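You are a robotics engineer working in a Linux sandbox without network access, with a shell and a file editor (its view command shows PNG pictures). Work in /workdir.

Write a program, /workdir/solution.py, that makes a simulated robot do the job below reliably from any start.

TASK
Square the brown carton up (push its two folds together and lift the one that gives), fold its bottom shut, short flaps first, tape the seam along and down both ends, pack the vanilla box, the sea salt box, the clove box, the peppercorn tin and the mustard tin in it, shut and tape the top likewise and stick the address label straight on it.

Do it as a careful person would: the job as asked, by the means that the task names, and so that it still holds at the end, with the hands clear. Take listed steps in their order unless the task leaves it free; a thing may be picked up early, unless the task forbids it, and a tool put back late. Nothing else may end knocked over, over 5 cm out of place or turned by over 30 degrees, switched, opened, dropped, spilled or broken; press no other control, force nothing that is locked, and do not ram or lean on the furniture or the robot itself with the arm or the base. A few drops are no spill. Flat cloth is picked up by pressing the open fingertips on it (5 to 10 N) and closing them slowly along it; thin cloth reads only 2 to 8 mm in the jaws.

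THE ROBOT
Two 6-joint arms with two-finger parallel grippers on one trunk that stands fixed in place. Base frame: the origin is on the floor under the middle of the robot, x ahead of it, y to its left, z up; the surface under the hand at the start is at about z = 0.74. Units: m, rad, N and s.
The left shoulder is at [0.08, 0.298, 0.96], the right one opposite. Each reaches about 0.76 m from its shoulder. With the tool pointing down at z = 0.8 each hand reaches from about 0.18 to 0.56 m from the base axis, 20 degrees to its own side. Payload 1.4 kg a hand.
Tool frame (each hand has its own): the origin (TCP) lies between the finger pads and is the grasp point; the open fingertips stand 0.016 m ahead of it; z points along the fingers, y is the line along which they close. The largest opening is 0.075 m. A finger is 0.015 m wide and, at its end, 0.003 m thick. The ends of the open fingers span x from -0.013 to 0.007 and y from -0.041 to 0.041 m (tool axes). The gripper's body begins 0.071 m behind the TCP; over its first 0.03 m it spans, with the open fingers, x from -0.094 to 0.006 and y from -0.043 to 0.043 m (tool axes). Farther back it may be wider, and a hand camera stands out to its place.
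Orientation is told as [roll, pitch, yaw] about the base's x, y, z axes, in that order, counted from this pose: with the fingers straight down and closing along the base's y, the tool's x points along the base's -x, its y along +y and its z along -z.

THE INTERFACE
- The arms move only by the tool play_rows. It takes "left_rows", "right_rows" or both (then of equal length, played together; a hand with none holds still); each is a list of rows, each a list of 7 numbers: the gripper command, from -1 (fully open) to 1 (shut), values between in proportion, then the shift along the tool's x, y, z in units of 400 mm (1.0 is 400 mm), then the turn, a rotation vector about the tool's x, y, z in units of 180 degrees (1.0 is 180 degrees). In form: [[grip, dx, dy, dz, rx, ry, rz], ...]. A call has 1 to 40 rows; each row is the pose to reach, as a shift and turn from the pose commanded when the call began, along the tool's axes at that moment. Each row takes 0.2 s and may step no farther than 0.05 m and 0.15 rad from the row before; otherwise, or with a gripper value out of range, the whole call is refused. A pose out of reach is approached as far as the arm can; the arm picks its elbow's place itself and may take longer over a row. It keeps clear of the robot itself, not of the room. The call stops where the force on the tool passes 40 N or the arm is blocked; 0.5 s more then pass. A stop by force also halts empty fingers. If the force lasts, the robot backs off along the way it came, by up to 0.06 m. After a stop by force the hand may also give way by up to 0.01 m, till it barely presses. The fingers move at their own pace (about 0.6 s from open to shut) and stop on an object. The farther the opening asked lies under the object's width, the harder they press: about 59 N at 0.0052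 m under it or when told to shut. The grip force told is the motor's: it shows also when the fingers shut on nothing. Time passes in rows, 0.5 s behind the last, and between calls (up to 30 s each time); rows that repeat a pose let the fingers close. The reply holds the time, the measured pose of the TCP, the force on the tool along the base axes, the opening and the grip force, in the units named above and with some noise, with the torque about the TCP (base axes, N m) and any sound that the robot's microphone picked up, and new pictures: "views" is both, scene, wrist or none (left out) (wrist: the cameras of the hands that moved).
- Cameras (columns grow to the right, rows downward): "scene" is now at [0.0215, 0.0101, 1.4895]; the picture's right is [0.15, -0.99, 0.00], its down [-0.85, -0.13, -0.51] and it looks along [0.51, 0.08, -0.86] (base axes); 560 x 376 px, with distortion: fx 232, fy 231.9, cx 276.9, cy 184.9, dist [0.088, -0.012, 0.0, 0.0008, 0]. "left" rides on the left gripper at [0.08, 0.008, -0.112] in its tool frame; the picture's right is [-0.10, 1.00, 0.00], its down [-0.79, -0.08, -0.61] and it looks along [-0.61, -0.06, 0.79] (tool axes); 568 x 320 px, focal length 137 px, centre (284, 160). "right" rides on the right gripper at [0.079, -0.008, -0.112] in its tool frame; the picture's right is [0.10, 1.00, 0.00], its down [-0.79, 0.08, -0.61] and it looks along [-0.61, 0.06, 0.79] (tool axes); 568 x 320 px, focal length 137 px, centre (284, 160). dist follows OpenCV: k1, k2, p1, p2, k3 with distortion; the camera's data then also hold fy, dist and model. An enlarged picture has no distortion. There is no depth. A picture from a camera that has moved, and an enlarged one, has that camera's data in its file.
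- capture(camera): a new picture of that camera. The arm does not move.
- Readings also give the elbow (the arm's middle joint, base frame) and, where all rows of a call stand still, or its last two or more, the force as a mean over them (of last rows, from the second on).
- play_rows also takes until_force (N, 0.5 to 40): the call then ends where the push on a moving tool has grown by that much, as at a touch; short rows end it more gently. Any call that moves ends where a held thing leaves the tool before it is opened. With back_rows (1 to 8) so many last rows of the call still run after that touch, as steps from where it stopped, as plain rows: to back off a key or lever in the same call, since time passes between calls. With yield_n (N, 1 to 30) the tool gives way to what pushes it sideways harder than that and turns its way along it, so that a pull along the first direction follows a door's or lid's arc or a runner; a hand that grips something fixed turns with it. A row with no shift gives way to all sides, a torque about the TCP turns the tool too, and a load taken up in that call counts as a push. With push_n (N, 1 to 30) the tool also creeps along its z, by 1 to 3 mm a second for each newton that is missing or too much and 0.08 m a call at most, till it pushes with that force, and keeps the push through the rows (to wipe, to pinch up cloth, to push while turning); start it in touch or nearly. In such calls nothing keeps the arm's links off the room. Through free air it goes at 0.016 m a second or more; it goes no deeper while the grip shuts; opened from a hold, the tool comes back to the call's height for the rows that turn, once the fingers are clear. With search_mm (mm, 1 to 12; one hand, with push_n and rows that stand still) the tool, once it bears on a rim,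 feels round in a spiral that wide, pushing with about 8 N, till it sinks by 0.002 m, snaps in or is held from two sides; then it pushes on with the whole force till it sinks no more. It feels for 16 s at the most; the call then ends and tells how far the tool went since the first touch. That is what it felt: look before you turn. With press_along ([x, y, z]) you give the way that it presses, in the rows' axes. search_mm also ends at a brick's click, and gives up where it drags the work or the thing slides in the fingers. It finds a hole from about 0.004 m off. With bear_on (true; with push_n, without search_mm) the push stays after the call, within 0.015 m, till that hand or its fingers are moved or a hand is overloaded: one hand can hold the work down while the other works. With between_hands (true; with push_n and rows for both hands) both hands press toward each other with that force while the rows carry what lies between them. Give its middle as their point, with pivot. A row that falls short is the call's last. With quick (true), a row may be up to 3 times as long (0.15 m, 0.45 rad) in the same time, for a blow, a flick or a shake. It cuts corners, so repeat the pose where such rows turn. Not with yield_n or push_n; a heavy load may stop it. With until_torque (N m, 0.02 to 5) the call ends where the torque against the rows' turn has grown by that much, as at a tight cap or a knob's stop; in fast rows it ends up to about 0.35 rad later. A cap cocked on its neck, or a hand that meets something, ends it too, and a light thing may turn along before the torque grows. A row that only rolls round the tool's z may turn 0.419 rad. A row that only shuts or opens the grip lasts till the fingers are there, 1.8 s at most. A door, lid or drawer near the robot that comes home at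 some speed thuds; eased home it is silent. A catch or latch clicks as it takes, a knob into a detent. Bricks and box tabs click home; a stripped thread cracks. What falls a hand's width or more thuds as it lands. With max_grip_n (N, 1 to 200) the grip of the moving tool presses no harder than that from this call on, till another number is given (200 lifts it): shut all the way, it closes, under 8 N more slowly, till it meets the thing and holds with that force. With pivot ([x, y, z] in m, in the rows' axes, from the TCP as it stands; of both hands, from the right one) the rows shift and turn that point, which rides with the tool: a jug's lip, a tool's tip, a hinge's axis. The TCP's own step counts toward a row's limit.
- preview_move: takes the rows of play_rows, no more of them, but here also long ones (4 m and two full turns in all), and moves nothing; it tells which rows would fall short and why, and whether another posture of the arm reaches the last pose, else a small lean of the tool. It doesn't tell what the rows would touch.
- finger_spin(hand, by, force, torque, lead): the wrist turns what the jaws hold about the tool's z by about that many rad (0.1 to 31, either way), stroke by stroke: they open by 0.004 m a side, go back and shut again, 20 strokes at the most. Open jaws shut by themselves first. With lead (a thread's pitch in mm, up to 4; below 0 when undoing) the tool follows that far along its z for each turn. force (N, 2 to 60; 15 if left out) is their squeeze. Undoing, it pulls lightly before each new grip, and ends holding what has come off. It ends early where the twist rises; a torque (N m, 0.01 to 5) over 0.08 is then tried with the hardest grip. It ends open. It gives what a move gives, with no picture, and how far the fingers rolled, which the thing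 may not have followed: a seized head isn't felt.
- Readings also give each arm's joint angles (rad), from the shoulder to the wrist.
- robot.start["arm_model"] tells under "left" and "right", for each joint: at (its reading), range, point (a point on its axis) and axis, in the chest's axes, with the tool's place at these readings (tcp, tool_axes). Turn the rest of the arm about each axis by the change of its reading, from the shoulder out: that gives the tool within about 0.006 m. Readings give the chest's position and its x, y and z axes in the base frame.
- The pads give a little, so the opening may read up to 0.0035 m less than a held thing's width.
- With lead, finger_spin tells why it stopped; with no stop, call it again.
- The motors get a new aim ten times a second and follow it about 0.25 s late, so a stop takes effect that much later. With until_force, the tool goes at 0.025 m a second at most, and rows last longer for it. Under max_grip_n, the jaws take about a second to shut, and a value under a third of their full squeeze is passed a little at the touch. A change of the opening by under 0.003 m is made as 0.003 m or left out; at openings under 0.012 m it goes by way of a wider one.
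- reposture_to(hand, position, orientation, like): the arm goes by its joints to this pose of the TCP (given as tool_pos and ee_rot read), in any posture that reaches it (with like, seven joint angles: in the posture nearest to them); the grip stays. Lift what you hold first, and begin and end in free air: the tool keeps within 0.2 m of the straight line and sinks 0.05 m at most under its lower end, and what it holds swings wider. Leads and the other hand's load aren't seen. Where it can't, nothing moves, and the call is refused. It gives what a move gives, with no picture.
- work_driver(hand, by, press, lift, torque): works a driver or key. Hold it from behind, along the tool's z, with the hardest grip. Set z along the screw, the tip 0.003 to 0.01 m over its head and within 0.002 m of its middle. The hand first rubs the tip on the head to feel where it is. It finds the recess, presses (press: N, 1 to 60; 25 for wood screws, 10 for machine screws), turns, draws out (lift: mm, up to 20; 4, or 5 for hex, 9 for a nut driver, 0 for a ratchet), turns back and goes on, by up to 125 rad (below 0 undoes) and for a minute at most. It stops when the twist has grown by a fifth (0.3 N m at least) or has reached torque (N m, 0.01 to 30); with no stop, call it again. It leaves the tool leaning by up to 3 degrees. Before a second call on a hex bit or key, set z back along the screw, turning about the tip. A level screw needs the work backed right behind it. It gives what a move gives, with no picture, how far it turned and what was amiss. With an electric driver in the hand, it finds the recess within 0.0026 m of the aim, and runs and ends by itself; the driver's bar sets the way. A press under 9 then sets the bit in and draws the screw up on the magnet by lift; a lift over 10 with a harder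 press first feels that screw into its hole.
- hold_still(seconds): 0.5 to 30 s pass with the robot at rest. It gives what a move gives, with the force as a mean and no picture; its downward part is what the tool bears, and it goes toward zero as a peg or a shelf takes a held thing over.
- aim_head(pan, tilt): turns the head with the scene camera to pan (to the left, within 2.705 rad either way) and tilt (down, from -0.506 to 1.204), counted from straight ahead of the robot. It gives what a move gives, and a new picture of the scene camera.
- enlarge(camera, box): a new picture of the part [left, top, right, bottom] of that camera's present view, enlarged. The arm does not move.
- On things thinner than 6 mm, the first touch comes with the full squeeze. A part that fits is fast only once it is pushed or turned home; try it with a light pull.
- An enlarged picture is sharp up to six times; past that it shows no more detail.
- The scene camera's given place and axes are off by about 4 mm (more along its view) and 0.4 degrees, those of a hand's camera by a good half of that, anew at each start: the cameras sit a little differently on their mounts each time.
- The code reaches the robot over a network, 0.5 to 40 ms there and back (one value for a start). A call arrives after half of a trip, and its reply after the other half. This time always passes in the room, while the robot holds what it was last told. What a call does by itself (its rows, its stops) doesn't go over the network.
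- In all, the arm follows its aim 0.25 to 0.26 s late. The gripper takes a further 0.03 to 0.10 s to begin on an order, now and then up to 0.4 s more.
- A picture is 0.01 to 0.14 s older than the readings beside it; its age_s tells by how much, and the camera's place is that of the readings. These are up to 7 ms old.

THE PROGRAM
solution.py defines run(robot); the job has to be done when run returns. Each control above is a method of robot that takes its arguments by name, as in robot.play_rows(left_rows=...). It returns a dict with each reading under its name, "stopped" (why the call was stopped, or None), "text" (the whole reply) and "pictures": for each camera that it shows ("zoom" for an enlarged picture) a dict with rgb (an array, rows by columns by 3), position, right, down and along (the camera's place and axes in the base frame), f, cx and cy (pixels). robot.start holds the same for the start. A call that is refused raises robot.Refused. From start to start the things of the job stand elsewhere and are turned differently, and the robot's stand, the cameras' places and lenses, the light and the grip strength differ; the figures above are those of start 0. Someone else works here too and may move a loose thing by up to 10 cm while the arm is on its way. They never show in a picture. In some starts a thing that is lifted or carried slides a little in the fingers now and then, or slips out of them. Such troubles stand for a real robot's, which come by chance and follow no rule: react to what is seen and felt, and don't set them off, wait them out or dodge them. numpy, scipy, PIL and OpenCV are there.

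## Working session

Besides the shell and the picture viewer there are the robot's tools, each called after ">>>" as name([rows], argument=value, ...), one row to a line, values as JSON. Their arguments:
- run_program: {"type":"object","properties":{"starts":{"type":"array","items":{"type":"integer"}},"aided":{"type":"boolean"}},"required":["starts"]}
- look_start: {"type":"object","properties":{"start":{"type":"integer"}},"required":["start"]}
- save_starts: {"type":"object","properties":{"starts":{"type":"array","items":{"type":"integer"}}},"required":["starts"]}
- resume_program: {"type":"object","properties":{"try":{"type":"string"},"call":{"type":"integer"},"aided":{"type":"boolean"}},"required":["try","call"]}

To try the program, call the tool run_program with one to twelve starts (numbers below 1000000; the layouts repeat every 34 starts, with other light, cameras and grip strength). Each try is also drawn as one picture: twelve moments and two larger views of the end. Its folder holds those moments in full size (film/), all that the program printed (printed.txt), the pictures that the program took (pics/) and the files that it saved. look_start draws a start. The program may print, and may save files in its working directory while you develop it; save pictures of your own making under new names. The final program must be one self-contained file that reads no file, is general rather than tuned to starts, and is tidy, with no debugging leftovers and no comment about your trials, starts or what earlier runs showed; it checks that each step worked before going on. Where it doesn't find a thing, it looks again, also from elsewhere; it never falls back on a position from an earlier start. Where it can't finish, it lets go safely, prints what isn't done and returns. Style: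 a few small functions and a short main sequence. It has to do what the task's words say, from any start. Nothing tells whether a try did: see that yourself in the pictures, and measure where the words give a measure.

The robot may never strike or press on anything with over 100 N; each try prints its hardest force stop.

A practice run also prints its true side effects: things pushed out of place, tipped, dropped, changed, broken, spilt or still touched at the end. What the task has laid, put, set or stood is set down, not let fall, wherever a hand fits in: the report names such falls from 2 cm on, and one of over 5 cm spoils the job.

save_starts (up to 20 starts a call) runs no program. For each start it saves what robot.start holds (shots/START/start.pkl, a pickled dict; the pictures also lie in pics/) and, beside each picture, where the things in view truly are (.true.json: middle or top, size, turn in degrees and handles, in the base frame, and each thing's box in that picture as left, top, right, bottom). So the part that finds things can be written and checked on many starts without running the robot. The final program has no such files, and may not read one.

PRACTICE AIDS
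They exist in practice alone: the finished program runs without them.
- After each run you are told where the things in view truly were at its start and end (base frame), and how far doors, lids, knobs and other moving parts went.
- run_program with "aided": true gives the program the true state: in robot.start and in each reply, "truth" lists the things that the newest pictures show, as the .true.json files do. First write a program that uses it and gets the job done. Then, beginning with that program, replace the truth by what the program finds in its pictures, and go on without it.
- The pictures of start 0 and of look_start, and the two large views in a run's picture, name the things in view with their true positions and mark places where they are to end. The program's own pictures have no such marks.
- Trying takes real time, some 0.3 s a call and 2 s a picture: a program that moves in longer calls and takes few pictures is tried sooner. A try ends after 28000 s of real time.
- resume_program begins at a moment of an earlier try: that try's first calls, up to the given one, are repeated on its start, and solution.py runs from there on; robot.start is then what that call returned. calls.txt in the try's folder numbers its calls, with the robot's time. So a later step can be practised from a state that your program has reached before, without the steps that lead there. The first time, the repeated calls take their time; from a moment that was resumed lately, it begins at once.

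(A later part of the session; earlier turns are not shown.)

```bash
cd /workdir && ls && cat mk.sh && cat all.sh && grep -n "_cal" dry.py && wc -l src/*.py
```

```text
__pycache__
all.sh
cal.py
cal2.py
cal3.py
cal4.py
cal5.py
cal6.py
cal7.py
cal8.py
cal_fit.pkl
cal_sets.pkl
dry.py
e1.py
e2.py
e3.py
e4.py
e5.py
e6.py
e7.py
ed.py
far.py
kin.py
lay.py
layouts.pkl
lib0.py
lib1.py
maps.py
mk.sh
mklay.py
mont.py
mv.sh
old
pics
q1.py
q10.py
q2.py
q3.py
q4.py
q5.py
q6.py
q7.py
q8.py
q9.py
rect.py
rel.py
rep.py
runs
s1.py
shots
snd.sh
solution.py
sq.py
sq2.py
src
start0
t.py
t0.py
t1.py
t2.py
t3.py
t4.py
t5.py
t6.py
tab.py
tape.sh
top.sh
tp.py
vis.py
vis0.py
x1.py
x2.py
#!/bin/bash
# ./mk.sh            final file
# ./mk.sh dev 'code' with dev wrapper and extra code
cd /workdir/src; cat [a-l]_*.py > ../solution.py
if [ "$1" = dev ]; then cat z_dev.py >> ../solution.py; echo "$2" >> ../solution.py; fi
python -c "import ast;ast.parse(open('/workdir/solution.py').read())"
#!/bin/bash
# ./all.sh steps [layouts]
S=$1; shift; L=${@:-$(python -c "import pickle;print(*sorted(pickle.load(open('/workdir/layouts.pkl','rb'))))")}
echo $L | tr ' ' '\n' | ONCE=1 xargs -P2 -I{} sh -c "python dry.py $S {} 2>&1 | tail -3 | tr '\n' ' ' | sed 's/^ */{}: /' > /tmp/dry_{}.txt; echo >> /tmp/dry_{}.txt"
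for i in $L; do cat /tmp/dry_$i.txt; done
60:def _cal(b,c): pass
62:G['see_hold']=lambda *a:True; G['JAM']=int(os.environ.get('JAM',0)); G['calibrate']=_cal; G['taped']=lambda b:True
   312 src/a_motion.py
   142 src/b_space.py
   231 src/c_sight.py
   149 src/d_things.py
   167 src/e_bench.py
   103 src/f_survey.py
   196 src/g_items.py
   253 src/h_carton.py
   184 src/i_flaps.py
   228 src/j_tape.py
   120 src/k_label.py
   115 src/l_main.py
   178 src/z_dev.py
  2378 total
```

```bash
cd /workdir && cat src/l_main.py && cat src/z_dev.py && cat src/a_motion.py
```

```text
# ---------------------------------------------------------------- the job

def clear_hands(bench, hands):
    """Stop pushing and take empty hands away, whichever of them can go first."""
    nudges = [{hand: way(hand.pose()[0] + 0.012 * vec(0, hand.sign, 1))} for hand in hands]
    for routes in [{hand: way(q=hand.q, push=np.zeros(3)) for hand in hands}] + nudges:
        with contextlib.suppress(Failed):
            bench.move(routes)
    for hand in hands:
        with contextlib.suppress(Failed):
            bench.park(hand)
    bench.park(*hands)
    for hand in hands:
        hand.reckon()


def let_go(bench, keep=False):
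    """Set down what is held and clear the hands; if keep, the left hand and the gun stay as they are."""
    for hand, held in list(bench.held.items()):
        bench.move({hand: way(opening=SHUT, rows=6)})
        if hand.width < 0.008:
            if isinstance(held, Grip) and bench.carton.standing and distance(hand.pose()[0] * vec(1, 1, 0), upright(*bench.carton.place[:2], (WIDTH, LENGTH, 0))) < 0.001:
                bench.packed.append(held.thing)
            hand.load, hand.mass = np.zeros((0, 4)), 0.0
            del bench.held[hand]
        elif isinstance(held, Grip):
            boxes, held.width = bench.boxes(held.thing), hand.width
            points = held.setting(*free_spots(bench, hand, held.thing, [site_zone(bench)]), boxes, hand.base)[1]
            bench.approach({hand: points[0]}, boxes)
            lay(bench, held, points[1], held.width + 0.02, points[:1])
        elif not keep:
            lay_gun(bench, bench.gun.place, 0.08)
    hands = [hand for hand in bench.hands[keep:] if hand not in bench.held]
    if hands:
        clear_hands(bench, hands)


def insist(bench, step, *details, keep=False):
    """Do a step; where it goes wrong, let go, look for the thing that it is about, and try again."""
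    for attempt in range(5):
        try:
            if attempt:
                let_go(bench, keep)
                if details and isinstance(details[0], Thing) and details[0] not in bench.packed and bench.right not in bench.held:
                    bench.seek(details[:1], 1 if details[0] in bench.items else -1)
            return step(bench, *details)
        except Failed as trouble:
            if attempt == 4:
                raise
            print('Trying again:', trouble)


def prepare(bench):
    insist(bench, survey)
    insist(bench, calibrate, np.random.default_rng(0), iter((0.66, 0.62, 0.55, 0.5, 0.4)))
    choose_site(bench)
    choose_slant(bench)
    choose_gun_rest(bench)
    make_room(bench, squaring_zone(bench))


def square_carton(bench):
    insist(bench, square_up, itertools.cycle((18, 22, 25)))
    insist(bench, roll_over, True)


def shut_bottom(bench):
    insist(bench, shut_flaps, 150, 60)


def tape_carton(bench):
    insist(bench, tape_seam)


def pack_goods(bench):
    insist(bench, steer, bench.site)
    insist(bench, roll_over, False)
    insist(bench, roll_over, True)
    insist(bench, spread_short_flaps)
    for thing in bench.items:
        insist(bench, pack, thing)


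def shut_top(bench):
    insist(bench, shut_flaps, 132, 30)


def put_gun_back(bench):
    insist(bench, carry_gun, bench.gun, bench.gun_home)


def label_carton(bench):
    insist(bench, steer, choose_labelling_place(bench))
    stick_label(bench, insist(bench, fetch_label, bench.label, iter((-0.0015, 0.003, -0.006, 0.007, 0.011))))


STEPS = [('looking over the table', prepare), ('squaring the carton', square_carton), ('shutting its bottom', shut_bottom),
         ('taping its bottom', tape_carton), ('packing it', pack_goods), ('shutting its top', shut_top), ('taping its top', tape_carton),
         ('putting the tape gun back', put_gun_back), ('sticking the label on', label_carton)]


def run(robot):
    bench, steps = Bench(robot), list(STEPS)
    try:
        while steps:
            steps[0][1](bench)
            steps.pop(0)
    except (Failed, robot.Refused) as trouble:
        print('Stopped: %s. Not done: %s.' % (trouble, ', '.join(name for name, _ in steps)))
    try:
        let_go(bench)
    except (Failed, robot.Refused) as trouble:
        print('The hands are not clear: %s.' % trouble)


# ---------------------------------------------------------------- dev only
import pickle, os, sys, json, time, glob, traceback
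np.set_printoptions(precision=3, suppress=True, linewidth=250)
V = vec
SIDES = ('front', 'left', 'back', 'right')
class Spy:
    def __init__(s, robot):
        s._r = robot; s.start = robot.start; s.Refused = robot.Refused; s.n = 0; s.truth = {}; s.fresh = set(); s.t = 0; s.eat(robot.start)
    def eat(s, r):
        if r.get('truth') is not None:
            s.truth.update({t['name']: t for t in r['truth']}); s.fresh = {t['name'] for t in r['truth']}
        if 'clock' in r: s.t = r['clock']; s.last = r
    def __getattr__(s, name):
        f = getattr(s._r, name)
        def g(**kw):
            r = f(**kw); s.n += 1; s.eat(r); text = r.get('text', '')
            open('replies.txt', 'a').write('#%d %s %s\n' % (s.n, name, text[:1800].replace('\n', ' | ')))
            if r.get('stopped'): log('STOP', r['stopped'][:150], loud=True)
            for l in text.split('\n'):
                if 'out of reach' in l: log('REACH', l[:120], loud=True)
                if l.startswith('heard'): log(l[:100], loud=('rip' not in l and 'snap' not in l))
            return r
        return g
DEV = dict(b=None, depth=0, cpu=time.process_time())
def log(*a, loud=False):
    s = DEV['b'].robot; line = '#%d %.0fs ' % (s.n, s.t) + ' '.join(str(x) for x in a)
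    open('log.txt', 'a').write(' ' * DEV['depth'] + line + '\n')
    if loud: _print(line)
_print = print
def print(*a): log(*a, loud=True)
def true_carton(spy):
    g = lambda n: spy.truth.get(n) if n in spy.fresh else None
    c = lambda n: g('brown carton ' + n)
    lw = next((f(c(n)['now']) for n, f in (('left wall', float), ('right wall', float), ('back wall', lambda a: 180 - a)) if c(n)), 90.)
    low, high = ([c('%s %s flap' % (s, e))['now'] if c('%s %s flap' % (s, e)) else np.nan for s in SIDES] for e in ('bottom', 'top'))
    P = carton_panels(np.zeros(3), np.eye(3), 180 - lw, np.nan_to_num(low), np.nan_to_num(high)); A, B = [], []
    for i, s in enumerate(SIDES):
        for k, t in enumerate((c(s + ' wall') if i else g('brown carton'), c(s + ' bottom flap'), c(s + ' top flap'))):
            if t: A.append(P[3*i + k][:3]); B.append(t['centre'])
    if len(A) < 3: return None
    A, B = np.array(A), np.array(B); R = Rotation.align_vectors(B - B.mean(0), A - A.mean(0))[0].as_matrix()
    return B.mean(0) - R @ A.mean(0), R, lw, np.array(low), np.array(high)
def tr(b):
    c = true_carton(b.robot)
    if c is None: return ''
    f = lambda a: ','.join('?' if np.isnan(x) else '%.0f' % x for x in a); k = np.abs(c[1][2]).argmax()
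    return 'TRUE%s y%.1f up%s%s tilt%.0f sh%.1f bot %s top %s' % (c[0], wrap(np.degrees(np.arctan2(-c[1][0, 0], c[1][1, 0])) - 30, 180) + 30, '+-'[int(c[1][2, k] < 0)], 'xyz'[k], np.degrees(np.arccos(min(1, abs(c[1][2, k])))), 180 - c[2], f(c[3]), f(c[4]))
def true_place(b, thing):
    T = b.robot.truth
    if thing is b.carton:
        c = true_carton(b.robot)
        return None if c is None else V(*c[0][:2], np.degrees(np.arctan2(-c[1][0, 0], c[1][1, 0])))
    t = T.get({'tape gun': 'red tape gun', 'leaflet': 'none'}.get(thing.name, thing.name))
    return t and V(*t['centre'][:2], t.get('yaw', 0) + 90 * (thing is b.label))
def err(b, thing):
    t = true_place(b, thing)
    if t is None or thing.place is None: return '%s %s' % (thing.name[:4], thing.place)
    d = thing.place - t
    return '%s(%.0f,%.0f,%.0f)' % (thing.name[:4], 1e3 * d[0], 1e3 * d[1], 0 if getattr(thing, 'round', 0) else wrap(d[2], 180))
def pack_view(v):
    d = dict(vars(v)); d['rgb'] = cv2.imencode('.png', np.clip(d['rgb'] * 200 + .5, 0, 255).astype('u1'))[1]; d['free'] = cv2.imencode('.png', d['free'].astype('u1'))[1]; return d
def unpack_view(d):
    v = object.__new__(View); vars(v).update(d); v.rgb = cv2.imdecode(d['rgb'], -1).astype('f4') / 200; v.free = cv2.imdecode(d['free'], -1).astype('f4'); return v
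def freeze(b):
    things = (b.leaflet, b.gun, b.label, *b.items)
    held = {h.side: ('grip', g.thing.name, g.side, g.axes, g.place) if isinstance(g, Grip) else ('taping',) if g is TAPING else ('gun', g) for h, g in b.held.items()}
    own = {k: v for k, v in vars(b).items() if k not in ('robot', 'left', 'right', 'hands', 'carton', 'items', 'gun', 'label', 'leaflet', 'eyes', 'scene', 'packed', 'held')}
    return pickle.dumps(dict(hands=[vars(h) for h in b.hands], carton={k: v for k, v in vars(b.carton).items() if not callable(v)}, places=[t.place for t in things],
        packed=[t.name for t in b.packed], own=own, held=held, truth=b.robot.truth, fresh=b.robot.fresh, n=b.robot.n))
def thaw(robot, folder, call, cls=None):
    s = pickle.loads([x for x in records(folder, 'states') if x[0] == call][-1][2]) if not isinstance(call, bytes) else pickle.loads(call)
    fixed = next(records(folder, 'fixed')); b = object.__new__(cls or Bench); vars(b).update(s['own'])
    if 'casts' not in vars(b): b.casts = dict.fromkeys(('scene', 'left', 'right'), b.cast)
    b.robot = robot; robot.n, robot.truth, robot.fresh = s['n'], s['truth'], s['fresh']
    b.left, b.right = b.hands = object.__new__(Hand), object.__new__(Hand)
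    for h, d in zip(b.hands, s['hands']): vars(h).update(d)
    b.carton, b.items, b.gun, b.label, b.leaflet = Carton(), items(), tape_gun(), label_on_feeder(), leaflet(); vars(b.carton).update(s['carton'])
    for t, p in zip((b.leaflet, b.gun, b.label, *b.items), s['places']): t.place = p
    by = {t.name: t for t in b.items}; b.packed = [by[n] for n in s['packed']]; b.held = {}
    for side, g in s['held'].items():
        h = getattr(b, side)
        if g[0] == 'grip': x = b.held[h] = Grip(h, by[g[1]], g[2], 0); x.axes, x.place = g[3:]
        else: b.held[h] = TAPING if g[0] == 'taping' else g[1]
    b.eyes = {k: unpack_view(v) for k, v in fixed['eyes'].items()}; b.scene = unpack_view(fixed['scene']); return b
def keep(name, x): pickle.dump(x, open(name + '.pkl', 'ab'))
def records(folder, name):
    f = open(folder + '/' + name + '.pkl', 'rb')
    while f.peek(1): yield pickle.load(f)
def keep_fixed(b): keep('fixed', dict(eyes={k: pack_view(v) for k, v in b.eyes.items()}, scene=pack_view(b.scene)))
def brief(x): return x.name if isinstance(x, Thing) else x.side if isinstance(x, Hand) else x.thing.name + '/' + x.hand.side if isinstance(x, Grip) else str(x) if isinstance(x, (int, float, bool)) or isinstance(x, np.ndarray) and x.size == 3 else '.'
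def hands_text(b): return ' '.join('%s%s e%s w%.0f' % (h.side[0].upper(), h.pose()[0], ((h.pose()[0] - h.pose(h.goal)[0]) * 1e3).round().astype(int), h.width * 1e3) for h in b.hands)
def trace(name):
    f = globals()[name]
    def g(b, *a, **k):
        keep('states', (b.robot.n, name, freeze(b))); log(name, *[brief(x) for x in a]); DEV['depth'] += 1
        try: return f(b, *a, **k)
        except Failed as e: log('FAILED', name, e); raise
        finally: log('end', name, tr(b)); DEV['depth'] -= 1
    g.__name__ = name; globals()[name] = g
TRACED = '''survey calibrate make_room shift pick lay pack slide lay_out square_up open_tube lift_to_site roll_over spin steer fold_short_flaps spread_short_flaps spread_flaps fold_together fold_in_turn cover_short_flaps tape_carton
fold_long_flaps take_gun lay_gun carry_gun hold_flaps start_strip finish_strip tape_seam take_label fetch_label stick_label shut_flaps let_go prepare square_carton shut_bottom pack_goods shut_top put_gun_back label_carton'''.split()
for _n in TRACED:
    if _n in globals(): trace(_n)
STEPS[:] = [(n, globals()[f.__name__]) for n, f in STEPS]
def spy_on(cls, name, after):
    f = getattr(cls, name)
    def g(b, *a, **k):
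        r = f(b, *a, **k); after(b, r, *a, **k); return r
    setattr(cls, name, g)
def _measured(r, view, c0, *a):
    b = DEV['b']; c, met = r[:2]; log('carton', c.place, 'sh%.1f' % c.shear, 'high', c.high.round(), 'met%.2f' % met, err(b, b.carton) if 0 else '', tr(b))
    keep('cartons', (b.robot.n, pack_view(view), {k: v for k, v in vars(c0).items() if not callable(v)}, a, true_carton(b.robot)))
def _view(kind): return lambda b, r, *a, **k: keep('views', (b.robot.n, kind, pack_view(r), freeze(b)))
def _fit(t, r, view, image, guess): DEV['fit'] = r
def _played(b, r, frames, *a, **k):
    open('moves.txt', 'a').write('#%d %.0fs %d rows %s %s %s\n' % (b.robot.n, b.robot.t, len(frames), hands_text(b), ' '.join('F%s' % np.round(b.robot.last[h.side + '_wrist_force']).astype(int) for h in b.hands), tr(b)))
if 'DRY' not in globals():
    _mc = Bench.measure_carton
    def _mc2(*a):
        r = _mc(*a); _measured(r, *a); return r
    Bench.measure_carton = staticmethod(_mc2)
    spy_on(Bench, 'zoom', _view('zoom')); spy_on(Bench, 'glance', _view('glance')); spy_on(Thing, 'fit', _fit); spy_on(Bench, 'play', _played)
    spy_on(Bench, 'sight', lambda b, r, h, t: log('sight', r, err(b, t), 'met%.2f' % DEV['fit'][1]))
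    spy_on(Bench, 'seek', lambda b, r, things, side: log('seek', *[err(b, t) for t in things]))
    _calibrate = calibrate
    def calibrate(b, *a):
        keep_fixed(b); _calibrate(b, *a); log('calibrated', *[err(b, t) for t in b.things(b.leaflet)], *[(h.offset / DEG).round(1) for h in b.hands], loud=LOUD > 1)
    _find_label = find_label
    def find_label(view, end, axes, spread):
        r = _find_label(view, end, axes, spread); t = DEV['b'].robot.truth.get('address label')
        log('find_label', r and ((r[0] - end) @ axes * 1e3, rotvec(axes.T @ r[1]) / DEG, r[0] + r[1][:, 0] * .047), t and (t['centre'], t.get('yaw'), t.get('tilt'))); return r
    _see_hold = see_hold
    def see_hold(b, *s):
        r = _see_hold(b, *s); p, A = b.held[b.right]; log('see_hold', r, (p - TAPING[0]) * 1e3, rotvec(A @ TAPING[1].T) / DEG); return r
    _in_fingers = in_fingers
    def in_fingers(b, grip):
        g = _in_fingers(b, grip); t = b.robot.truth.get(grip.thing.name)
        mid = lambda g: (lambda p, R: p + R[:, 2] * g.thing.size[2] / 2)(*g.frame(*g.hand.pose()))
        log('in_fingers', g is not grip, 'moved', (mid(g) - mid(grip)) * 1e3, 'true', t and (t['centre'] - mid(grip)) * 1e3); return g
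def inspect(b):
    h, c = b.right, b.carton; h.tip = np.zeros(3)
    g = grid((-.15, -.12, -.09), (-.2, -.17), (.04, .07, .1), (45, 60, 75, 90), (35, 45))
    P = np.array([c.at(*x[:2], 0) * V(1, 1, 0) + (TABLE + c.frame()[0][2] - TABLE + x[2]) * Z for x in g]); R = attitude(g[:, 3], g[:, 4])
    s = rate(h, P[:, None], R[:, None], h.opening, b.boxes()) + g[:, 3] / 20 - 20 * g[:, 1] - 5 * g[:, 2]; k = s.argmax()
    try:
        b.travel(h, way(P[k], R[k])); v = b.glance(h); px = v.project(np.array([c.at(x, -.105, z) for x in (-.08, .08) for z in (-.055, .06)]))
        m = (np.nanmin(px, 0) + np.nanmax(px, 0)) / 2; half = V(568, 320) / 2 * np.clip(((np.nanmax(px, 0) - np.nanmin(px, 0)) / V(568, 320)).max(), 1 / 6, 1); m = np.clip(m, half, V(568, 320) - half)
< truncated lines 265-266 >
... np.asarray(r['pictures']['zoom']['rgb'])[..., ::-1]); b.park()
    except Failed as e: log('inspect', e, loud=True)
INSPECT = False
_tape_carton = tape_carton
def tape_carton(b):
    _tape_carton(b)
    if INSPECT: inspect(b)
STEPS[:] = [(n, globals()[f.__name__]) for n, f in STEPS]
LOUD, RESUME, UNTIL, JAM = 1, None, None, False
_fsf = fold_short_flaps
def fold_short_flaps(b, depth, s):
    if JAM and depth < 140 and not DEV.get('forced') and int(abs(b.site[0] + b.slant[1] + b.gun_rest[0]) * 1000 + b.robot.n) % JAM == 0: DEV['forced'] = 1; depth = 25; log('FORCED JAM', loud=True)
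    return _fsf(b, depth, s)
_run = run
def run(robot):
    spy = Spy(robot)
    try:
        if RESUME:
            folder, call, then = RESUME(robot); b = DEV['b'] = thaw(spy, glob.glob('/workdir/runs/' + folder + '*')[0], call); keep_fixed(b); then(b); return
        init = Bench.__init__
        def hook(b, r): DEV['b'] = b; b.robot = r; init(b, r)
        Bench.__init__ = hook
        if UNTIL: STEPS[:] = UNTIL(STEPS)
        _run(spy)
    except Exception:
        _print(traceback.format_exc()[-900:])
    finally:
        keep('states', (spy.n, 'end', freeze(DEV['b']))); log('END cpu %.0f' % (time.process_time() - DEV['cpu']), tr(DEV['b']), loud=True)
import contextlib
import copy
import itertools
import re

import cv2
import numpy as np
from scipy import ndimage
from scipy.spatial.transform import Rotation

X, Y, Z = np.eye(3)
DEG = np.pi / 180
DOWN = np.diag([-1.0, 1.0, -1.0])
OPEN, SHUT = 0.075, 0.0
TABLE = 0.74


class Failed(Exception):
    """A step that could not be done."""


class Lost(Failed):
    """A thing that is nowhere to be seen."""


class Stopped(Failed):
    """A move that the robot broke off."""


# ---------------------------------------------------------------- geometry

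def vec(*values):
    return np.array(values, float)


def unit(v):
    return v / np.linalg.norm(v, axis=-1, keepdims=True)


def turn(axis, angle):
    """Rotation matrices about a unit axis, by angles in radians."""
    k = np.cross(np.eye(3), axis)
    angle = np.asarray(angle, float)[..., None, None]
    return np.eye(3) + np.sin(angle) * k + (1 - np.cos(angle)) * (k @ k)


def rx(degrees):
    return turn(X, np.multiply(degrees, DEG))


def ry(degrees):
    return turn(Y, np.multiply(degrees, DEG))


def rz(degrees):
    return turn(Z, np.multiply(degrees, DEG))


def rotvec(R):
    return Rotation.from_matrix(R).as_rotvec()


def apply(R, v):
    return (R @ np.asarray(v, float)[..., None])[..., 0]


def grid(*axes):
    """All combinations of some values, one to a row."""
    return np.stack(np.meshgrid(*axes, indexing='ij'), -1).reshape(-1, len(axes)).astype(float)


def attitude(yaw, lean, roll=0):
    """Tool axes with the fingers leaning from straight down toward yaw, and rolled about themselves."""
    return rz(yaw) @ ry(np.negative(lean)) @ DOWN @ rz(roll)


def wrap(degrees, period=360):
    return (degrees + period / 2) % period - period / 2


# ---------------------------------------------------------------- arms

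LINKS = np.array([[0.02, 0, 0], [0, 0, 0.264], [-0.06, 0, 0.245], [0, 0, 0.074], [0, 0, 0], [0.044, 0, 0.1663]])
AXES = (Z, Y, Y, Y, X, Z)
LOW = vec(-2.0, -1.53, 0.4, -1.535, -1.535, -2.059)
HIGH = vec(2.0, 2.05, 3.05, 1.535, 1.535, 2.059)
STIFFNESS = vec(80, 80, 80, 10, 10, 10)
STICTION = vec(0.008, 0.012, 0.006, 0.006, 0.005, 0.005)


def forward(base, q):
    """Tool place and axes, and the joints' places and axes, for joint angles q (..., 6)."""
    p, R, places, axes = np.broadcast_to(base, q.shape[:-1] + (3,)), np.eye(3), [], []
    for i, (axis, link) in enumerate(zip(AXES, LINKS)):
        R = R @ turn(axis, q[..., i])
        places.append(p)
        axes.append(R @ axis)
        p = p + R @ link
    return p, R, np.stack(places, -2), np.stack(axes, -2)


def inverse(base, p, R, offset=0.0):
    """Joint angles for tool poses, and how far (rad) they stay inside their limits."""
    wrist = p - R @ LINKS[5] - base
    q1 = np.arctan2(wrist[..., 1], wrist[..., 0])
    M = turn(Z, -q1) @ R
    pitch = np.arctan2(M[..., 0, 2], M[..., 2, 2])
    r = np.hypot(wrist[..., 0], wrist[..., 1]) - LINKS[0, 0] - LINKS[3, 2] * np.sin(pitch)
    z = wrist[..., 2] - LINKS[3, 2] * np.cos(pitch)
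    upper, fore = np.linalg.norm(LINKS[1:3], axis=1)
    cosine = (r * r + z * z - upper ** 2 - fore ** 2) / (2 * upper * fore)
    elbow = np.arccos(np.clip(cosine, -1, 1))
    q2 = np.arctan2(r, z) - np.arctan2(fore * np.sin(elbow), upper + fore * np.cos(elbow))
    q3 = elbow - np.arctan2(LINKS[2, 0], LINKS[2, 2])
    q4 = wrap(pitch - q2 - q3, 2 * np.pi)
    q5 = np.arcsin(np.clip(-M[..., 1, 2], -1, 1))
    q = np.stack([q1, q2, q3, q4, q5, np.arctan2(M[..., 1, 0], M[..., 1, 1])], -1)
    return q, np.minimum(np.minimum(q - offset - LOW, HIGH - q + offset).min(-1), 3 * (1 - cosine) - 0.04)


class Hand:
    """One arm: where it is, where it is meant to be, and the command that makes up for its softness."""

    def __init__(self, side, reading):
        self.side, self.sign = side, 1 if side == 'left' else -1
        self.base = self.seat = vec(0.06, 0.3 * self.sign, 0.96)
        self.offset = np.zeros(6)
        self.tip, self.push, self.opening = np.zeros(3), np.zeros(3), OPEN
        self.mass, self.centre, self.load = 0.0, np.zeros(3), np.zeros((0, 4))
        self.bias, self.heading = np.zeros(6), np.zeros(6)
        self.read(reading)
        self.goal = self.command = self.q

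    def read(self, reading):
        R = Rotation.from_euler('xyz', reading[self.side + '_ee_rot']).as_matrix() @ DOWN
        self.q = inverse(self.seat, np.array(reading[self.side + '_tool_pos']), R)[0] + self.offset
        self.width = reading[self.side + '_width']

    def correct(self, shift, offset):
        """Take into account how far the arm's base and joints truly lie from their readings."""
        self.q, self.goal, self.command = (q + offset - self.offset for q in (self.q, self.goal, self.command))
        self.base, self.offset = self.seat + shift, offset

    def told(self, q):
        """The tool's pose as the robot reads it."""
        return forward(self.seat, q - self.offset)[:2]

    def pose(self, q=None):
        """Place of the working point (tip), and the tool's axes."""
        p, R = forward(self.base, self.q if q is None else q)[:2]
        return p + R @ self.tip, R

    def solve(self, p, R):
        return inverse(self.base, p - R @ self.tip, R, self.offset)

    def give(self, q, point, force):
        """How far a force at a point of the tool bends the joints."""
        p, R, places, axes = forward(self.base, q)
        return apply(np.cross(axes, (p + R @ point)[..., None, :] - places), force) / STIFFNESS

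    def aim(self, q, push, heading):
        """The command under which the arm rests at q and pushes with that force."""
        lead = self.give(q, self.centre, 9.81 * self.mass * Z) + self.give(q, self.tip, push)
        return np.clip(q + lead + self.bias + 0.7 * STICTION * heading, LOW + self.offset + 0.005, HIGH + self.offset - 0.005)

    def reckon(self):
        """In free air: tell from where the arm rests what its command must be."""
        self.goal, self.command = self.q, self.aim(self.q, self.push, self.heading)

    def lag(self):
        """How far the tip is from where it is meant to be."""
        return np.linalg.norm(self.pose(self.goal)[0] - self.pose()[0])


def way(p=None, R=None, **more):
    """A waypoint: tip place p and axes R, or joint angles q; opening, push (N) and rows are optional."""
    return dict(p=p, R=R, **more)


class Body:
    """Moves the two hands through waypoints."""

    def __init__(self, robot):
        self.robot, self.heard = robot, ''
        self.left, self.right = self.hands = Hand('left', robot.start), Hand('right', robot.start)

    def note(self, reply):
        for hand in self.hands:
            hand.read(reply)
        self.heard += reply['text'] + '\n'
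        return reply

    def sounds(self):
        return ' '.join(line for line in self.heard.splitlines() if line.startswith('heard'))

    def wait(self, seconds):
        for passed in range(0, seconds, 30):
            self.note(self.robot.hold_still(seconds=min(30, seconds - passed)))

    def steps(self, hand, start, point, count):
        """Joint angles, pushes and openings on the way from one state to a waypoint."""
        q0, push0, opening = start
        t = np.arange(1, count + 1)[:, None] / count
        if 'q' in point:
            q = q0 + t * (point['q'] - q0)
        else:
            (p0, R0), (p1, R1) = hand.pose(q0), self.end(hand, q0, point)
            q, margin = hand.solve(p0 + t * (p1 - p0), Rotation.from_rotvec(t * rotvec(R1 @ R0.T)).as_matrix() @ R0)
            if margin.min() < -0.02:
                raise Failed('the %s hand cannot reach %s' % (hand.side, p1.round(3)))
        pushes = push0 + t * (np.asarray(point.get('push', push0)) - push0)
        return [(a, b, point.get('opening', opening)) for a, b in zip(q, pushes)]

    @staticmethod
    def end(hand, q0, point):
        p, R = hand.pose(point.get('q', q0))
        return (p if point['p'] is None else np.asarray(point['p'], float)), (R if point['R'] is None else point['R'])

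    def rows_needed(self, hand, start, point, speed):
        (p0, R0), (p1, R1) = hand.pose(start[0]), self.end(hand, start[0], point)
        swing = np.abs(point['q'] - start[0]).max() if 'q' in point else 0
        angle = max(swing, np.linalg.norm(rotvec(R1 @ R0.T)))
        change = np.linalg.norm(point.get('push', start[1]) - start[1])
        rows = max(np.linalg.norm(p1 - p0) / (0.2 * speed), angle / min(0.12, 0.05 + speed), change / 3)
        return max(int(np.ceil(rows - 1e-6)), point.get('rows', 1))

    def move(self, routes, speed=0.2, **options):
        """Take each hand through its waypoints, in step with the other."""
        routes = {h: r if isinstance(r, list) else [r] for h, r in routes.items()}
        states = {h: [(h.goal, h.push, h.opening)] for h in routes}
        for i in range(max(map(len, routes.values()))):
            points = {h: r[i] if i < len(r) else way() for h, r in routes.items()}
            count = max(self.rows_needed(h, states[h][-1], points[h], speed) for h in routes)
            for h in routes:
                states[h] += self.steps(h, states[h][-1], points[h], count)
        frames = [{h: (h.command, h.heading, *states[h][0]) for h in routes}]
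        for i in range(1, len(next(iter(states.values())))):
            frame = {}
            for h in routes:
                q, push, opening = states[h][i]
                heading = np.clip(frames[-1][h][1] + (q - states[h][i - 1][0]) / 0.006, -1, 1)
                frame[h] = (h.aim(q, push, heading), heading, q, push, opening)
            frames += self.fill(frames[-1], frame)
        self.play(frames[1:], **options)

    @staticmethod
    def fill(before, after):
        """The frames that lead to the next one within the step limits of a row."""
        count = 1
        for h in after:
            (p0, R0), (p1, R1) = h.told(before[h][0]), h.told(after[h][0])
            count = max(count, int(max(np.linalg.norm(p1 - p0) / 0.046, np.linalg.norm(rotvec(R1 @ R0.T)) / 0.135)) + 1)
        return [{h: (before[h][0] + (after[h][0] - before[h][0]) * k / count, *after[h][1:]) for h in after}
                for k in range(1, count + 1)]

    def send(self, frames, **options):
        """Play as many frames as fit in one call; gives the reply and how many were played."""
        rows = {}
        for h in frames[0]:
            (p0, R0), (p, R) = h.told(h.command), h.told(np.array([f[h][0] for f in frames]))
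            grip = [1 - 2 * min(f[h][4], OPEN) / OPEN for f in frames]
            rows[h.side + '_rows'] = np.column_stack([grip, (p - p0) @ R0 / 0.4, rotvec(R0.T @ R) / np.pi])
        far = np.any([(np.abs(r[:, 1:4]).max(1) > 0.98) | (np.linalg.norm(r[:, 4:], axis=1) > 0.9) for r in rows.values()], 0)
        count = int(np.argmax(far)) if far.any() else len(far)
        reply = self.note(self.robot.play_rows(**{name: r[:count].tolist() for name, r in rows.items()}, **options))
        row = re.search(r'(?:stopped in|the arm can:) row (\d+)', reply['text'])
        return reply, min(int(row[1]), count) if row else count

    def play(self, frames, stalls=3, **options):
        """Play frames. A stop ends them, unless an arm only stalled near its course: then both take up their loads again and go on."""
        while frames:
            reply, count = self.send(frames[:40], **options)
            for h, state in frames[count - 1].items():
                h.command, h.heading, h.goal, h.push, h.opening = state
            frames, stopped = frames[count:], reply['stopped'] or ''
            short = [h for h in self.hands if h.side + ' hand out of reach' in reply['text']]
            if stopped:
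                stalled = stalls and 'blocked;' in stopped and all(h.lag() < 0.03 + 0.05 * h.mass for h in self.hands)
                again = {h: (h.aim(h.q, h.push, h.heading), h.heading, h.q, h.push, h.opening) for h in self.hands}
                for h in self.hands:
                    h.command, h.goal, h.push = h.q, h.q, np.zeros(3)
                if not stalled:
                    raise Stopped(stopped)
                stalls -= 1
                self.play(self.fill({h: (h.q,) for h in self.hands}, again), stalls)
                frames = frames and self.fill({h: (h.command,) for h in self.hands}, frames[0]) + frames[1:]
            elif short:
                for h in short:
                    if not h.push.any():
                        h.reckon()
                raise Stopped('a hand is out of reach')

    def settle(self, *hands):
        """In free air: learn how far the joints rest off their aim, and go to the aim once more.
        More than their friction explains is no bias of the joints, but a shift of the commanded pose."""
        routes = {h: way(q=h.goal, rows=2) for h in hands}
        for h in hands:
            bias = h.bias + h.command - h.aim(h.q, h.push, h.heading)
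            h.bias = bias * (np.abs(bias).max() < DEG)
            h.reckon()
        self.move(routes)

    def track(self, routes, most=6.0, free=np.eye(3), give_up=1.0):
        """Like move, but after each waypoint push harder, by `most` N at the most, toward where a hand lags."""
        extra = {h: np.zeros(3) for h in routes}
        for points in zip(*routes.values()):
            self.move({h: dict(point, push=point['push'] + extra[h]) for h, point in zip(routes, points)}, 0.08)
            for h in routes:
                if h.lag() > give_up:
                    raise Failed('the %s hand is held up' % h.side)
                extra[h] = extra[h] + 160 * free @ (h.pose(h.goal)[0] - h.pose()[0])
                extra[h] *= min(1, most / (np.linalg.norm(extra[h]) + 1e-9))
```

```bash
cd /workdir && sed -i 's/def _cal(b,c): pass/def _cal(b,*a): pass/' dry.py && ./mk.sh && wc solution.py && time ./all.sh 9 10 18
```

```text
  2200  15010 116949 solution.py
10: 10 ok t1086 cpu99 site [0.435 0.095] [ 0.485  0.05  62.   ] [ 0.46 -0.4  50.  ] shift6 slide1 spin7 | lay:l:carto-6 lift_to_site:r:addre*-4 lift_to_site:r:addre-7 fold_short_flaps:l:carto*-2 take_label:r:addre-5 
18: 18 ok t1108 cpu102 site [0.39  0.075] [ 0.455  0.03  65.   ] [ 0.46 -0.4  50.  ] shift6 slide2 spin7 | lay:l:carto-6 lift_to_site:r:addre-1 fold_short_flaps:l:carto*-2 finish_strip:r:trunk-2 cover_short_flaps:b:arms-9 take_label:r:addre-5 
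real	1m42.917s
user	3m17.853s
sys	0m3.018s
```

```bash
cd /workdir && cat src/j_tape.py
```

```text
# ---------------------------------------------------------------- the tape

GUN_MASS, GUN_CENTRE, ROLLER = 0.5, vec(0.02, -0.005, 0.029), vec(0.1415, -0.0505, 0.029)
GUN_SPHERES = np.array([[*vec(0.035, 0.009, 0.029) + rz(a) @ (0.03 * X), 0.028] for a in range(0, 360, 60)] + [[0.1, -0.035, 0.029, 0.028]]
                       + [[0.1415, -0.0505, z, 0.013] for z in (0.013, 0.045)] + [[u, -0.0173, 0.029, 0.016] for u in (-0.14, -0.11, -0.03)])
TAPING = vec(-0.052, -0.0173, 0.025), attitude(0, 8, 180)
HUB = drum(upright(0.035, 0.009, (0.07, 0.07, 0.0004), 0.0548))


def carrying(lean):
    return vec(-0.07, -0.0173, 0.025), attitude(0, lean)


def hold_gun(hand, hold, point=np.zeros(3), lifted=False):
    """Let a point of the gun be the hand's tip; hold is the tool's place and axes in the gun's frame."""
    place, axes = hold
    hand.tip, hand.centre, hand.mass = (point - place) @ axes, (GUN_CENTRE - place) @ axes, GUN_MASS * lifted
    hand.load = np.column_stack([(GUN_SPHERES[:, :3] - place) @ axes, GUN_SPHERES[:, 3]])[:len(GUN_SPHERES) * lifted]


def rate_gun(bench, hold, places, lift):
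    hold_gun(bench.right, hold)
    origins = (places * vec(1, 1, 0) + TABLE * Z)[:, None] + np.outer((0, lift), Z)
    return rate(bench.right, origins, (rz(places[:, 2]) @ hold[1])[:, None], 0.06, bench.boxes(bench.gun, bench.carton, *bench.items))


def choose_gun_rest(bench):
    """Choose where the gun is laid between the grip that fetches it and the one that tapes with it."""
    places = grid(np.arange(0.3, 0.53, 0.02), np.arange(-0.58, -0.27, 0.02), range(40, 101, 10))
    centres = (places * vec(1, 1, 0) + TABLE * Z)[:, None] + GUN_SPHERES[:, :3] @ np.swapaxes(rz(places[:, 2]), 1, 2)
    room = np.min([distance(centres, box) - GUN_SPHERES[:, 3] for box in bench.label.boxes() + [site_zone(bench)]], (0, 2))
    score = rate_gun(bench, TAPING, places, 0.12) + np.minimum(rate_gun(bench, carrying(26), places, 0.07), 2)
    score += 150 * np.minimum(room - 0.025, 0) + 150 * np.minimum(bench.inside(centres[:, :7]).min(1) - 0.025, 0)
    bench.gun_rest = places[(score - 3 * np.linalg.norm((places - bench.gun.place)[:, :2], axis=1)).argmax()]


def roller(carton, hold, y, z, tilt, along=0.0, up=0.0):
    """A waypoint for the gun's roller, from the middle of the seam, with the gun tilted back and pushing along the seam and up."""
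    F = carton.frame()[1]
    return way(carton.at(0, y, 0.054 + z), F @ rx(-tilt) @ ry(90) @ rx(180) @ hold[1], push=F @ vec(0, along, up))


def rolling(bench):
    return lambda *station: roller(bench.carton, bench.held[bench.right], *station)


def choose_slant(bench):
    """Choose where the carton stands for the long flaps and the tape, so that the gun gets down both of its ends."""
    places = bench.site * vec(1, 1, 0) + grid(np.arange(-0.01, 0.08, 0.015), np.arange(-0.045, 0.03, 0.015), range(59, 75, 3))
    stations = (-0.135, -0.05, 3), (-0.135, 0.06, 8), (-0.02, 0.012, 0), (0.102, 0.012, 25), (0.13, 0, 55), (0.1205, -0.052, 55), (0.15, -0.04, 30)
    hold_gun(bench.right, TAPING, ROLLER, True)
    score = np.zeros(len(places))
    for low in (0.0, 90.0):
        paths = [[roller(bench.carton.but(place=place, standing=True, low=np.full(4, low)), TAPING, *station) for station in stations] for place in places]
        score += rate(bench.right, *(np.array([[point[k] for point in path] for path in paths]) for k in 'pR'), 0.022, bench.boxes(bench.gun, bench.carton, *bench.items))
    hold_gun(bench.right, TAPING)
    score += 100 * np.minimum(bench.inside(places) - 0.125, 0) - (((places - vec(0.465, 0, 65)) / vec(0.07, 0.07, 12)) ** 2).sum(1)
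    bench.slant = places[score.argmax()]


def see_hold(bench, *spread):
    """Correct the hold on the gun by how its hub shows to the hand's camera, and tell whether it will do for taping.
    spread is how far the gun may have slid along its axes and pivoted between the fingers."""
    hand, (place, axes) = bench.right, bench.held[bench.right]
    view, (p, R) = bench.glance(hand), forward(hand.base, hand.q)[:2]
    model = lambda n: [(view, [p + (HUB - place - n[:3]) @ ry(n[3]) @ axes @ R.T])]
    numbers, met = match(model, [view.colour(2, 14, 0.3).astype(np.float32)], np.zeros(4), vec(*spread), (0.025, *CLOSING_IN, 0.002))
    if met[0] > 0.6:
        place, axes = bench.held[hand] = place + numbers[:3], ry(numbers[3]) @ axes
    return met[0] > 0.6 and np.linalg.norm(place - TAPING[0]) < 0.02 and np.linalg.norm(rotvec(axes @ TAPING[1].T)) < 7 * DEG


def take_gun(bench, hold, lift):
    """Grip the gun by its handle and lift it."""
    hand, gun = bench.right, bench.gun
    hold_gun(hand, hold)
    bench.approach({hand: way(gun.at(0, 0, 0.07), gun.frame()[1] @ hold[1], opening=0.06)})
    if not bench.sight(hand, gun):
        raise Failed('the tape gun is not where it was')
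    bench.move({hand: [way(gun.at(0, 0, 0.04), gun.frame()[1] @ hold[1]), way(gun.at(0, 0, 0))]}, 0.08)
    if hand.lag() < 0.014:
        bench.move({hand: way(opening=SHUT, rows=5)}, max_grip_n=200)
    if abs(hand.width - 0.021) > 0.005:
        bench.move({hand: [way(opening=0.06, rows=3), way(gun.at(0, 0, 0.07))]}, 0.1)
        raise Failed('the hand did not get the tape gun')
    hold_gun(hand, hold, lifted=True)
    bench.held[hand], bench.gun_home = hold, gun.place if bench.gun_home is None else bench.gun_home
    if hold is TAPING:
        see_hold(bench, 0.005, 0.003, 0.005, 0.01)
    bench.move({hand: way(gun.at(0, 0, lift))}, 0.08)


def lay_gun(bench, place, lift):
    """Lay the gun down at a place."""
    hand, gun, hold = bench.right, bench.gun, bench.held[bench.right]
    origin, R = gun.frame(place)
    hold_gun(hand, hold, lifted=True)
    bench.travel(hand, way(origin + lift * Z, R @ hold[1]), bench.boxes(gun), 0.12)
    bench.settle(hand)
    bench.move({hand: way(origin + 0.006 * Z)}, 0.08)
    hold_gun(hand, hold)
    gun.place = place
    del bench.held[hand]
    bench.move({hand: [way(origin, rows=3), way(opening=0.06, rows=4), way(origin + 0.08 * Z)]}, 0.1)


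def carry_gun(bench, gun, place):
    """Move the gun to another place on the table, and see that it lies there."""
    for _ in range(3):
        if (np.abs(wrap(gun.place - place)) < vec(0.015, 0.015, 8)).all():
            return
        hold = carrying(max(range(10, 51, 8), key=lambda lean: rate_gun(bench, carrying(lean), np.array([gun.place, place]), 0.07).min() - lean / 60))
        take_gun(bench, hold, 0.07)
        lay_gun(bench, place, 0.07)
        if not bench.sight(bench.right, gun):
            raise Failed('the tape gun does not lie where it was put')


def hold_flaps(bench, x, y, axes, opening, force):
    """Press on the long flaps with the left hand."""
    hand, carton = bench.left, bench.carton
    hand.tip = vec(0, 0, 0.016)
    above, down = suited(hand, [way(carton.at(x, y, z), axes) for z in (0.12 if x == 0 else 0.08, 0.056)], opening, fixtures(bench), (-10, 0, 10), (-5, 0, 5, 10)[:4 if x else 2])
    bench.approach({hand: dict(above, opening=opening)})
    bench.move({hand: [dict(down, push=-0.6 * force * Z * (x == 0)), way(push=-force * Z)]}, 0.05)
    if hand.pose()[0][2] > down['p'][2] + 0.012:
        raise Failed('the long flaps do not stay down')


def lift_off(bench, hand):
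    bench.move({hand: [way(hand.pose()[0], push=np.zeros(3)), way(hand.pose()[0] + 0.04 * Z)]}, 0.06)


def bracing(bench, along, force):
    """A waypoint for the left hand where it is, pushing along the seam and down."""
    return way(push=bench.carton.frame()[1] @ vec(0, along, -force))


def round_edge(bench):
    """Press the tape's end to the far end wall, and roll it up that wall and, without leaving the card, over its edge."""
    (left, right), carton, at = bench.hands, bench.carton, rolling(bench)
    along = lambda: (right.pose()[0] - carton.at(0, 0, 0)) @ carton.frame()[1] @ Y
    bench.move({right: [at(-0.137, -0.048, 3), at(-0.1205, -0.048, 3)]}, 0.04)
    bench.move({right: [at(-0.1205, -0.048, 3, 8.5), way(rows=3), at(-0.1205, -0.03, 3, 8.5), at(-0.1205, -0.012, 3, 4)], left: bracing(bench, -4, 16)}, 0.04)
    carton.place = carton.place + rz(carton.place[2]) @ Y * max(along() + 0.114, 0)
    wall = along()
    for z in np.arange(-0.002, 0.045, 0.006):
        bench.move({right: at(-0.1205, z, 3, 4)}, 0.04)
        if along() > wall + 0.003:
            y = max(along(), -0.09)
            return bench.move({right: [at(y, z + 0.003, 0, 1), at(y, 0.012, 0, 0, -4), way(rows=2)], left: bracing(bench, 0, 12)}, 0.04)
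    raise Failed('the roller did not get over the edge')


def start_strip(bench, gun):
    """Lay the tape up the far end wall and along half of the seam; the top also tells how far the gun has slid in the fingers."""
    right, at = bench.right, rolling(bench)
    if right not in bench.held:
        carry_gun(bench, gun, bench.gun_rest)
        take_gun(bench, TAPING, 0.12)
    hold_gun(right, bench.held[right], ROLLER, True)
    above = at(-0.135, 0.06, 8)
    bench.travel(right, above, bench.boxes(gun), 0.12)
    bench.move({right: [at(-0.14, 0.04, 3), way(rows=2)]}, 0.06)
    if not see_hold(bench, 0.01, 0.0005, 0.0005, 10):
        bench.move({right: above}, 0.06)
        lay_gun(bench, bench.gun_rest, 0.12)
        raise Failed('the tape gun has slipped in the fingers')
    hold_gun(right, bench.held[right], ROLLER, True)
    bench.move({right: [at(-0.14, 0.03, 3), way(rows=2)]}, 0.06)
    bench.settle(right)
    round_edge(bench)
    right.tip = right.tip + ((right.pose()[0] - right.pose(right.goal)[0])[2] + 0.001) * X @ bench.held[right][1]
    bench.heard = ''
    bench.move({right: [way(push=-7 * Z), at(-0.02, 0.012, 0, 0, -7)]}, 0.04)
    if 'rip' not in bench.sounds():
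        bench.move({right: at(-0.02, 0.06, 0)}, 0.05)
        raise Failed('the tape did not stick')


def finish_strip(bench):
    """Roll the tape along the rest of the seam and down the near end wall, and cut it by tilting the gun."""
    (left, right), at = bench.hands, rolling(bench)
    bench.move({right: [at(0.05, 0.012, 5, 0, -7), at(0.102, 0.012, 25, 0, -7), at(0.105, 0.012, 25), at(0.128, 0.012, 45), at(0.131, -0.02, 55)]}, 0.04)
    if right.lag() > 0.008:
        bench.move({right: at(0.131, -0.02, 55)})
        bench.settle(right)
    bench.move({right: [at(0.1205, -0.02, 55), at(0.1205, -0.02, 55, -8)], left: [way(), bracing(bench, 4.5, 18)]}, 0.03)
    bench.heard = ''
    bench.move({right: at(0.1205, -0.052, 55, -8, -1.5)}, 0.04)
    for tilt in (45, 38, 30, 22, 14):
        if 'snap' not in bench.sounds():
            bench.move({right: at(0.1205, -0.052, tilt, -8, -1.5)}, 0.03)
    bench.move({right: [way(push=np.zeros(3)), at(0.15, -0.04, 30)], left: bracing(bench, 0, 10)}, 0.04)
    bench.move({right: [at(0.15, 0.05, 20), at(-0.1, 0.08, 10)]}, 0.1)
    if 'snap' not in bench.sounds():
        raise Failed('the tape was not cut')


def taped(bench):
    """Whether the tape's deeper colour shows all along the seam and well down the near end."""
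    carton = bench.carton
    view, top = bench.close_up(carton), HEIGHT / 2 + BOARD
    line = [(y, top) for y in np.linspace(-0.09, 0.095, 12)] + [(LENGTH / 2 + BOARD, top - down) for down in (0.018, 0.026, 0.034)]
    depth = cv2.cvtColor(cv2.GaussianBlur(view.rgb, (0, 0), 1.5), cv2.COLOR_RGB2HSV)[..., 1]
    across = view.sample(depth, view.project(np.array([[carton.at(x, y, z) for x in (-0.055, 0.055, -0.008, 0.008)] for y, z in line])))
    return (across[:, 2:].max(1) - across[:, :2].min(1) > 0.13).all()


def tape_seam(bench):
    """Tape the seam between the long flaps, and down both ends."""
    left = bench.left
    insist(bench, carry_gun, bench.gun, bench.gun_rest)
    see_long_flaps(bench)
    carton = steer(bench, bench.slant)
    hold_flaps(bench, 0, 0.06, carton.frame()[1] @ attitude(-90, 37), 0.05, 12)
    carton.high[:] = 90
    insist(bench, start_strip, bench.gun, keep=True)
    bench.move({left: [way(push=np.zeros(3)), way(carton.at(0, 0.08, 0.084))]}, 0.05)
    hold_flaps(bench, 0.053, 0.03, attitude(-92, 68), 0.02, 14)
    finish_strip(bench)
    lay_gun(bench, bench.gun_rest, 0.12)
    lift_off(bench, left)
    bench.see_carton(flaps=0.01)
    if not taped(bench):
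        raise Failed('the tape does not cover the seam')
```

```bash
cd /workdir && for r in 060 061 062 063 064 065 066 067; do echo -n "$r: "; for d in runs/${r}_start*; do s=${d##*start}; echo -n "$s($((s%34))) "; done; echo; done; ls runs | sed 's/.*start//' | sort -n | uniq | tr '\n' ' '; df -h /workdir | tail -1
```

```text
060: 87(19) 
061: 87(19) 
062: 87(19) 
063: 87(19) 
064: 100(32) 74(6) 76(8) 79(11) 80(12) 82(14) 83(15) 84(16) 85(17) 88(20) 94(26) 95(27) 
065: 100(32) 82(14) 94(26) 
066: 105(3) 70(2) 75(7) 78(10) 82(14) 83(15) 84(16) 88(20) 93(25) 94(26) 95(27) 96(28) 
067: 140(4) 146(10) 149(13) 154(18) 155(19) 157(21) 159(23) 160(24) 165(29) 166(30) 167(31) 169(33) 
0 1 5 30 34 35 36 37 38 39 40 41 42 43 44 45 46 47 48 49 50 51 52 53 54 55 56 57 58 59 60 61 62 63 64 65 66 67 68 69 70 71 72 73 74 75 76 77 78 79 80 81 82 83 84 85 87 88 90 91 93 94 95 96 97 99 100 105 140 146 149 154 155 157 159 160 165 166 167 169 /dev/vda        252G  8.1G   74G  10% /
```

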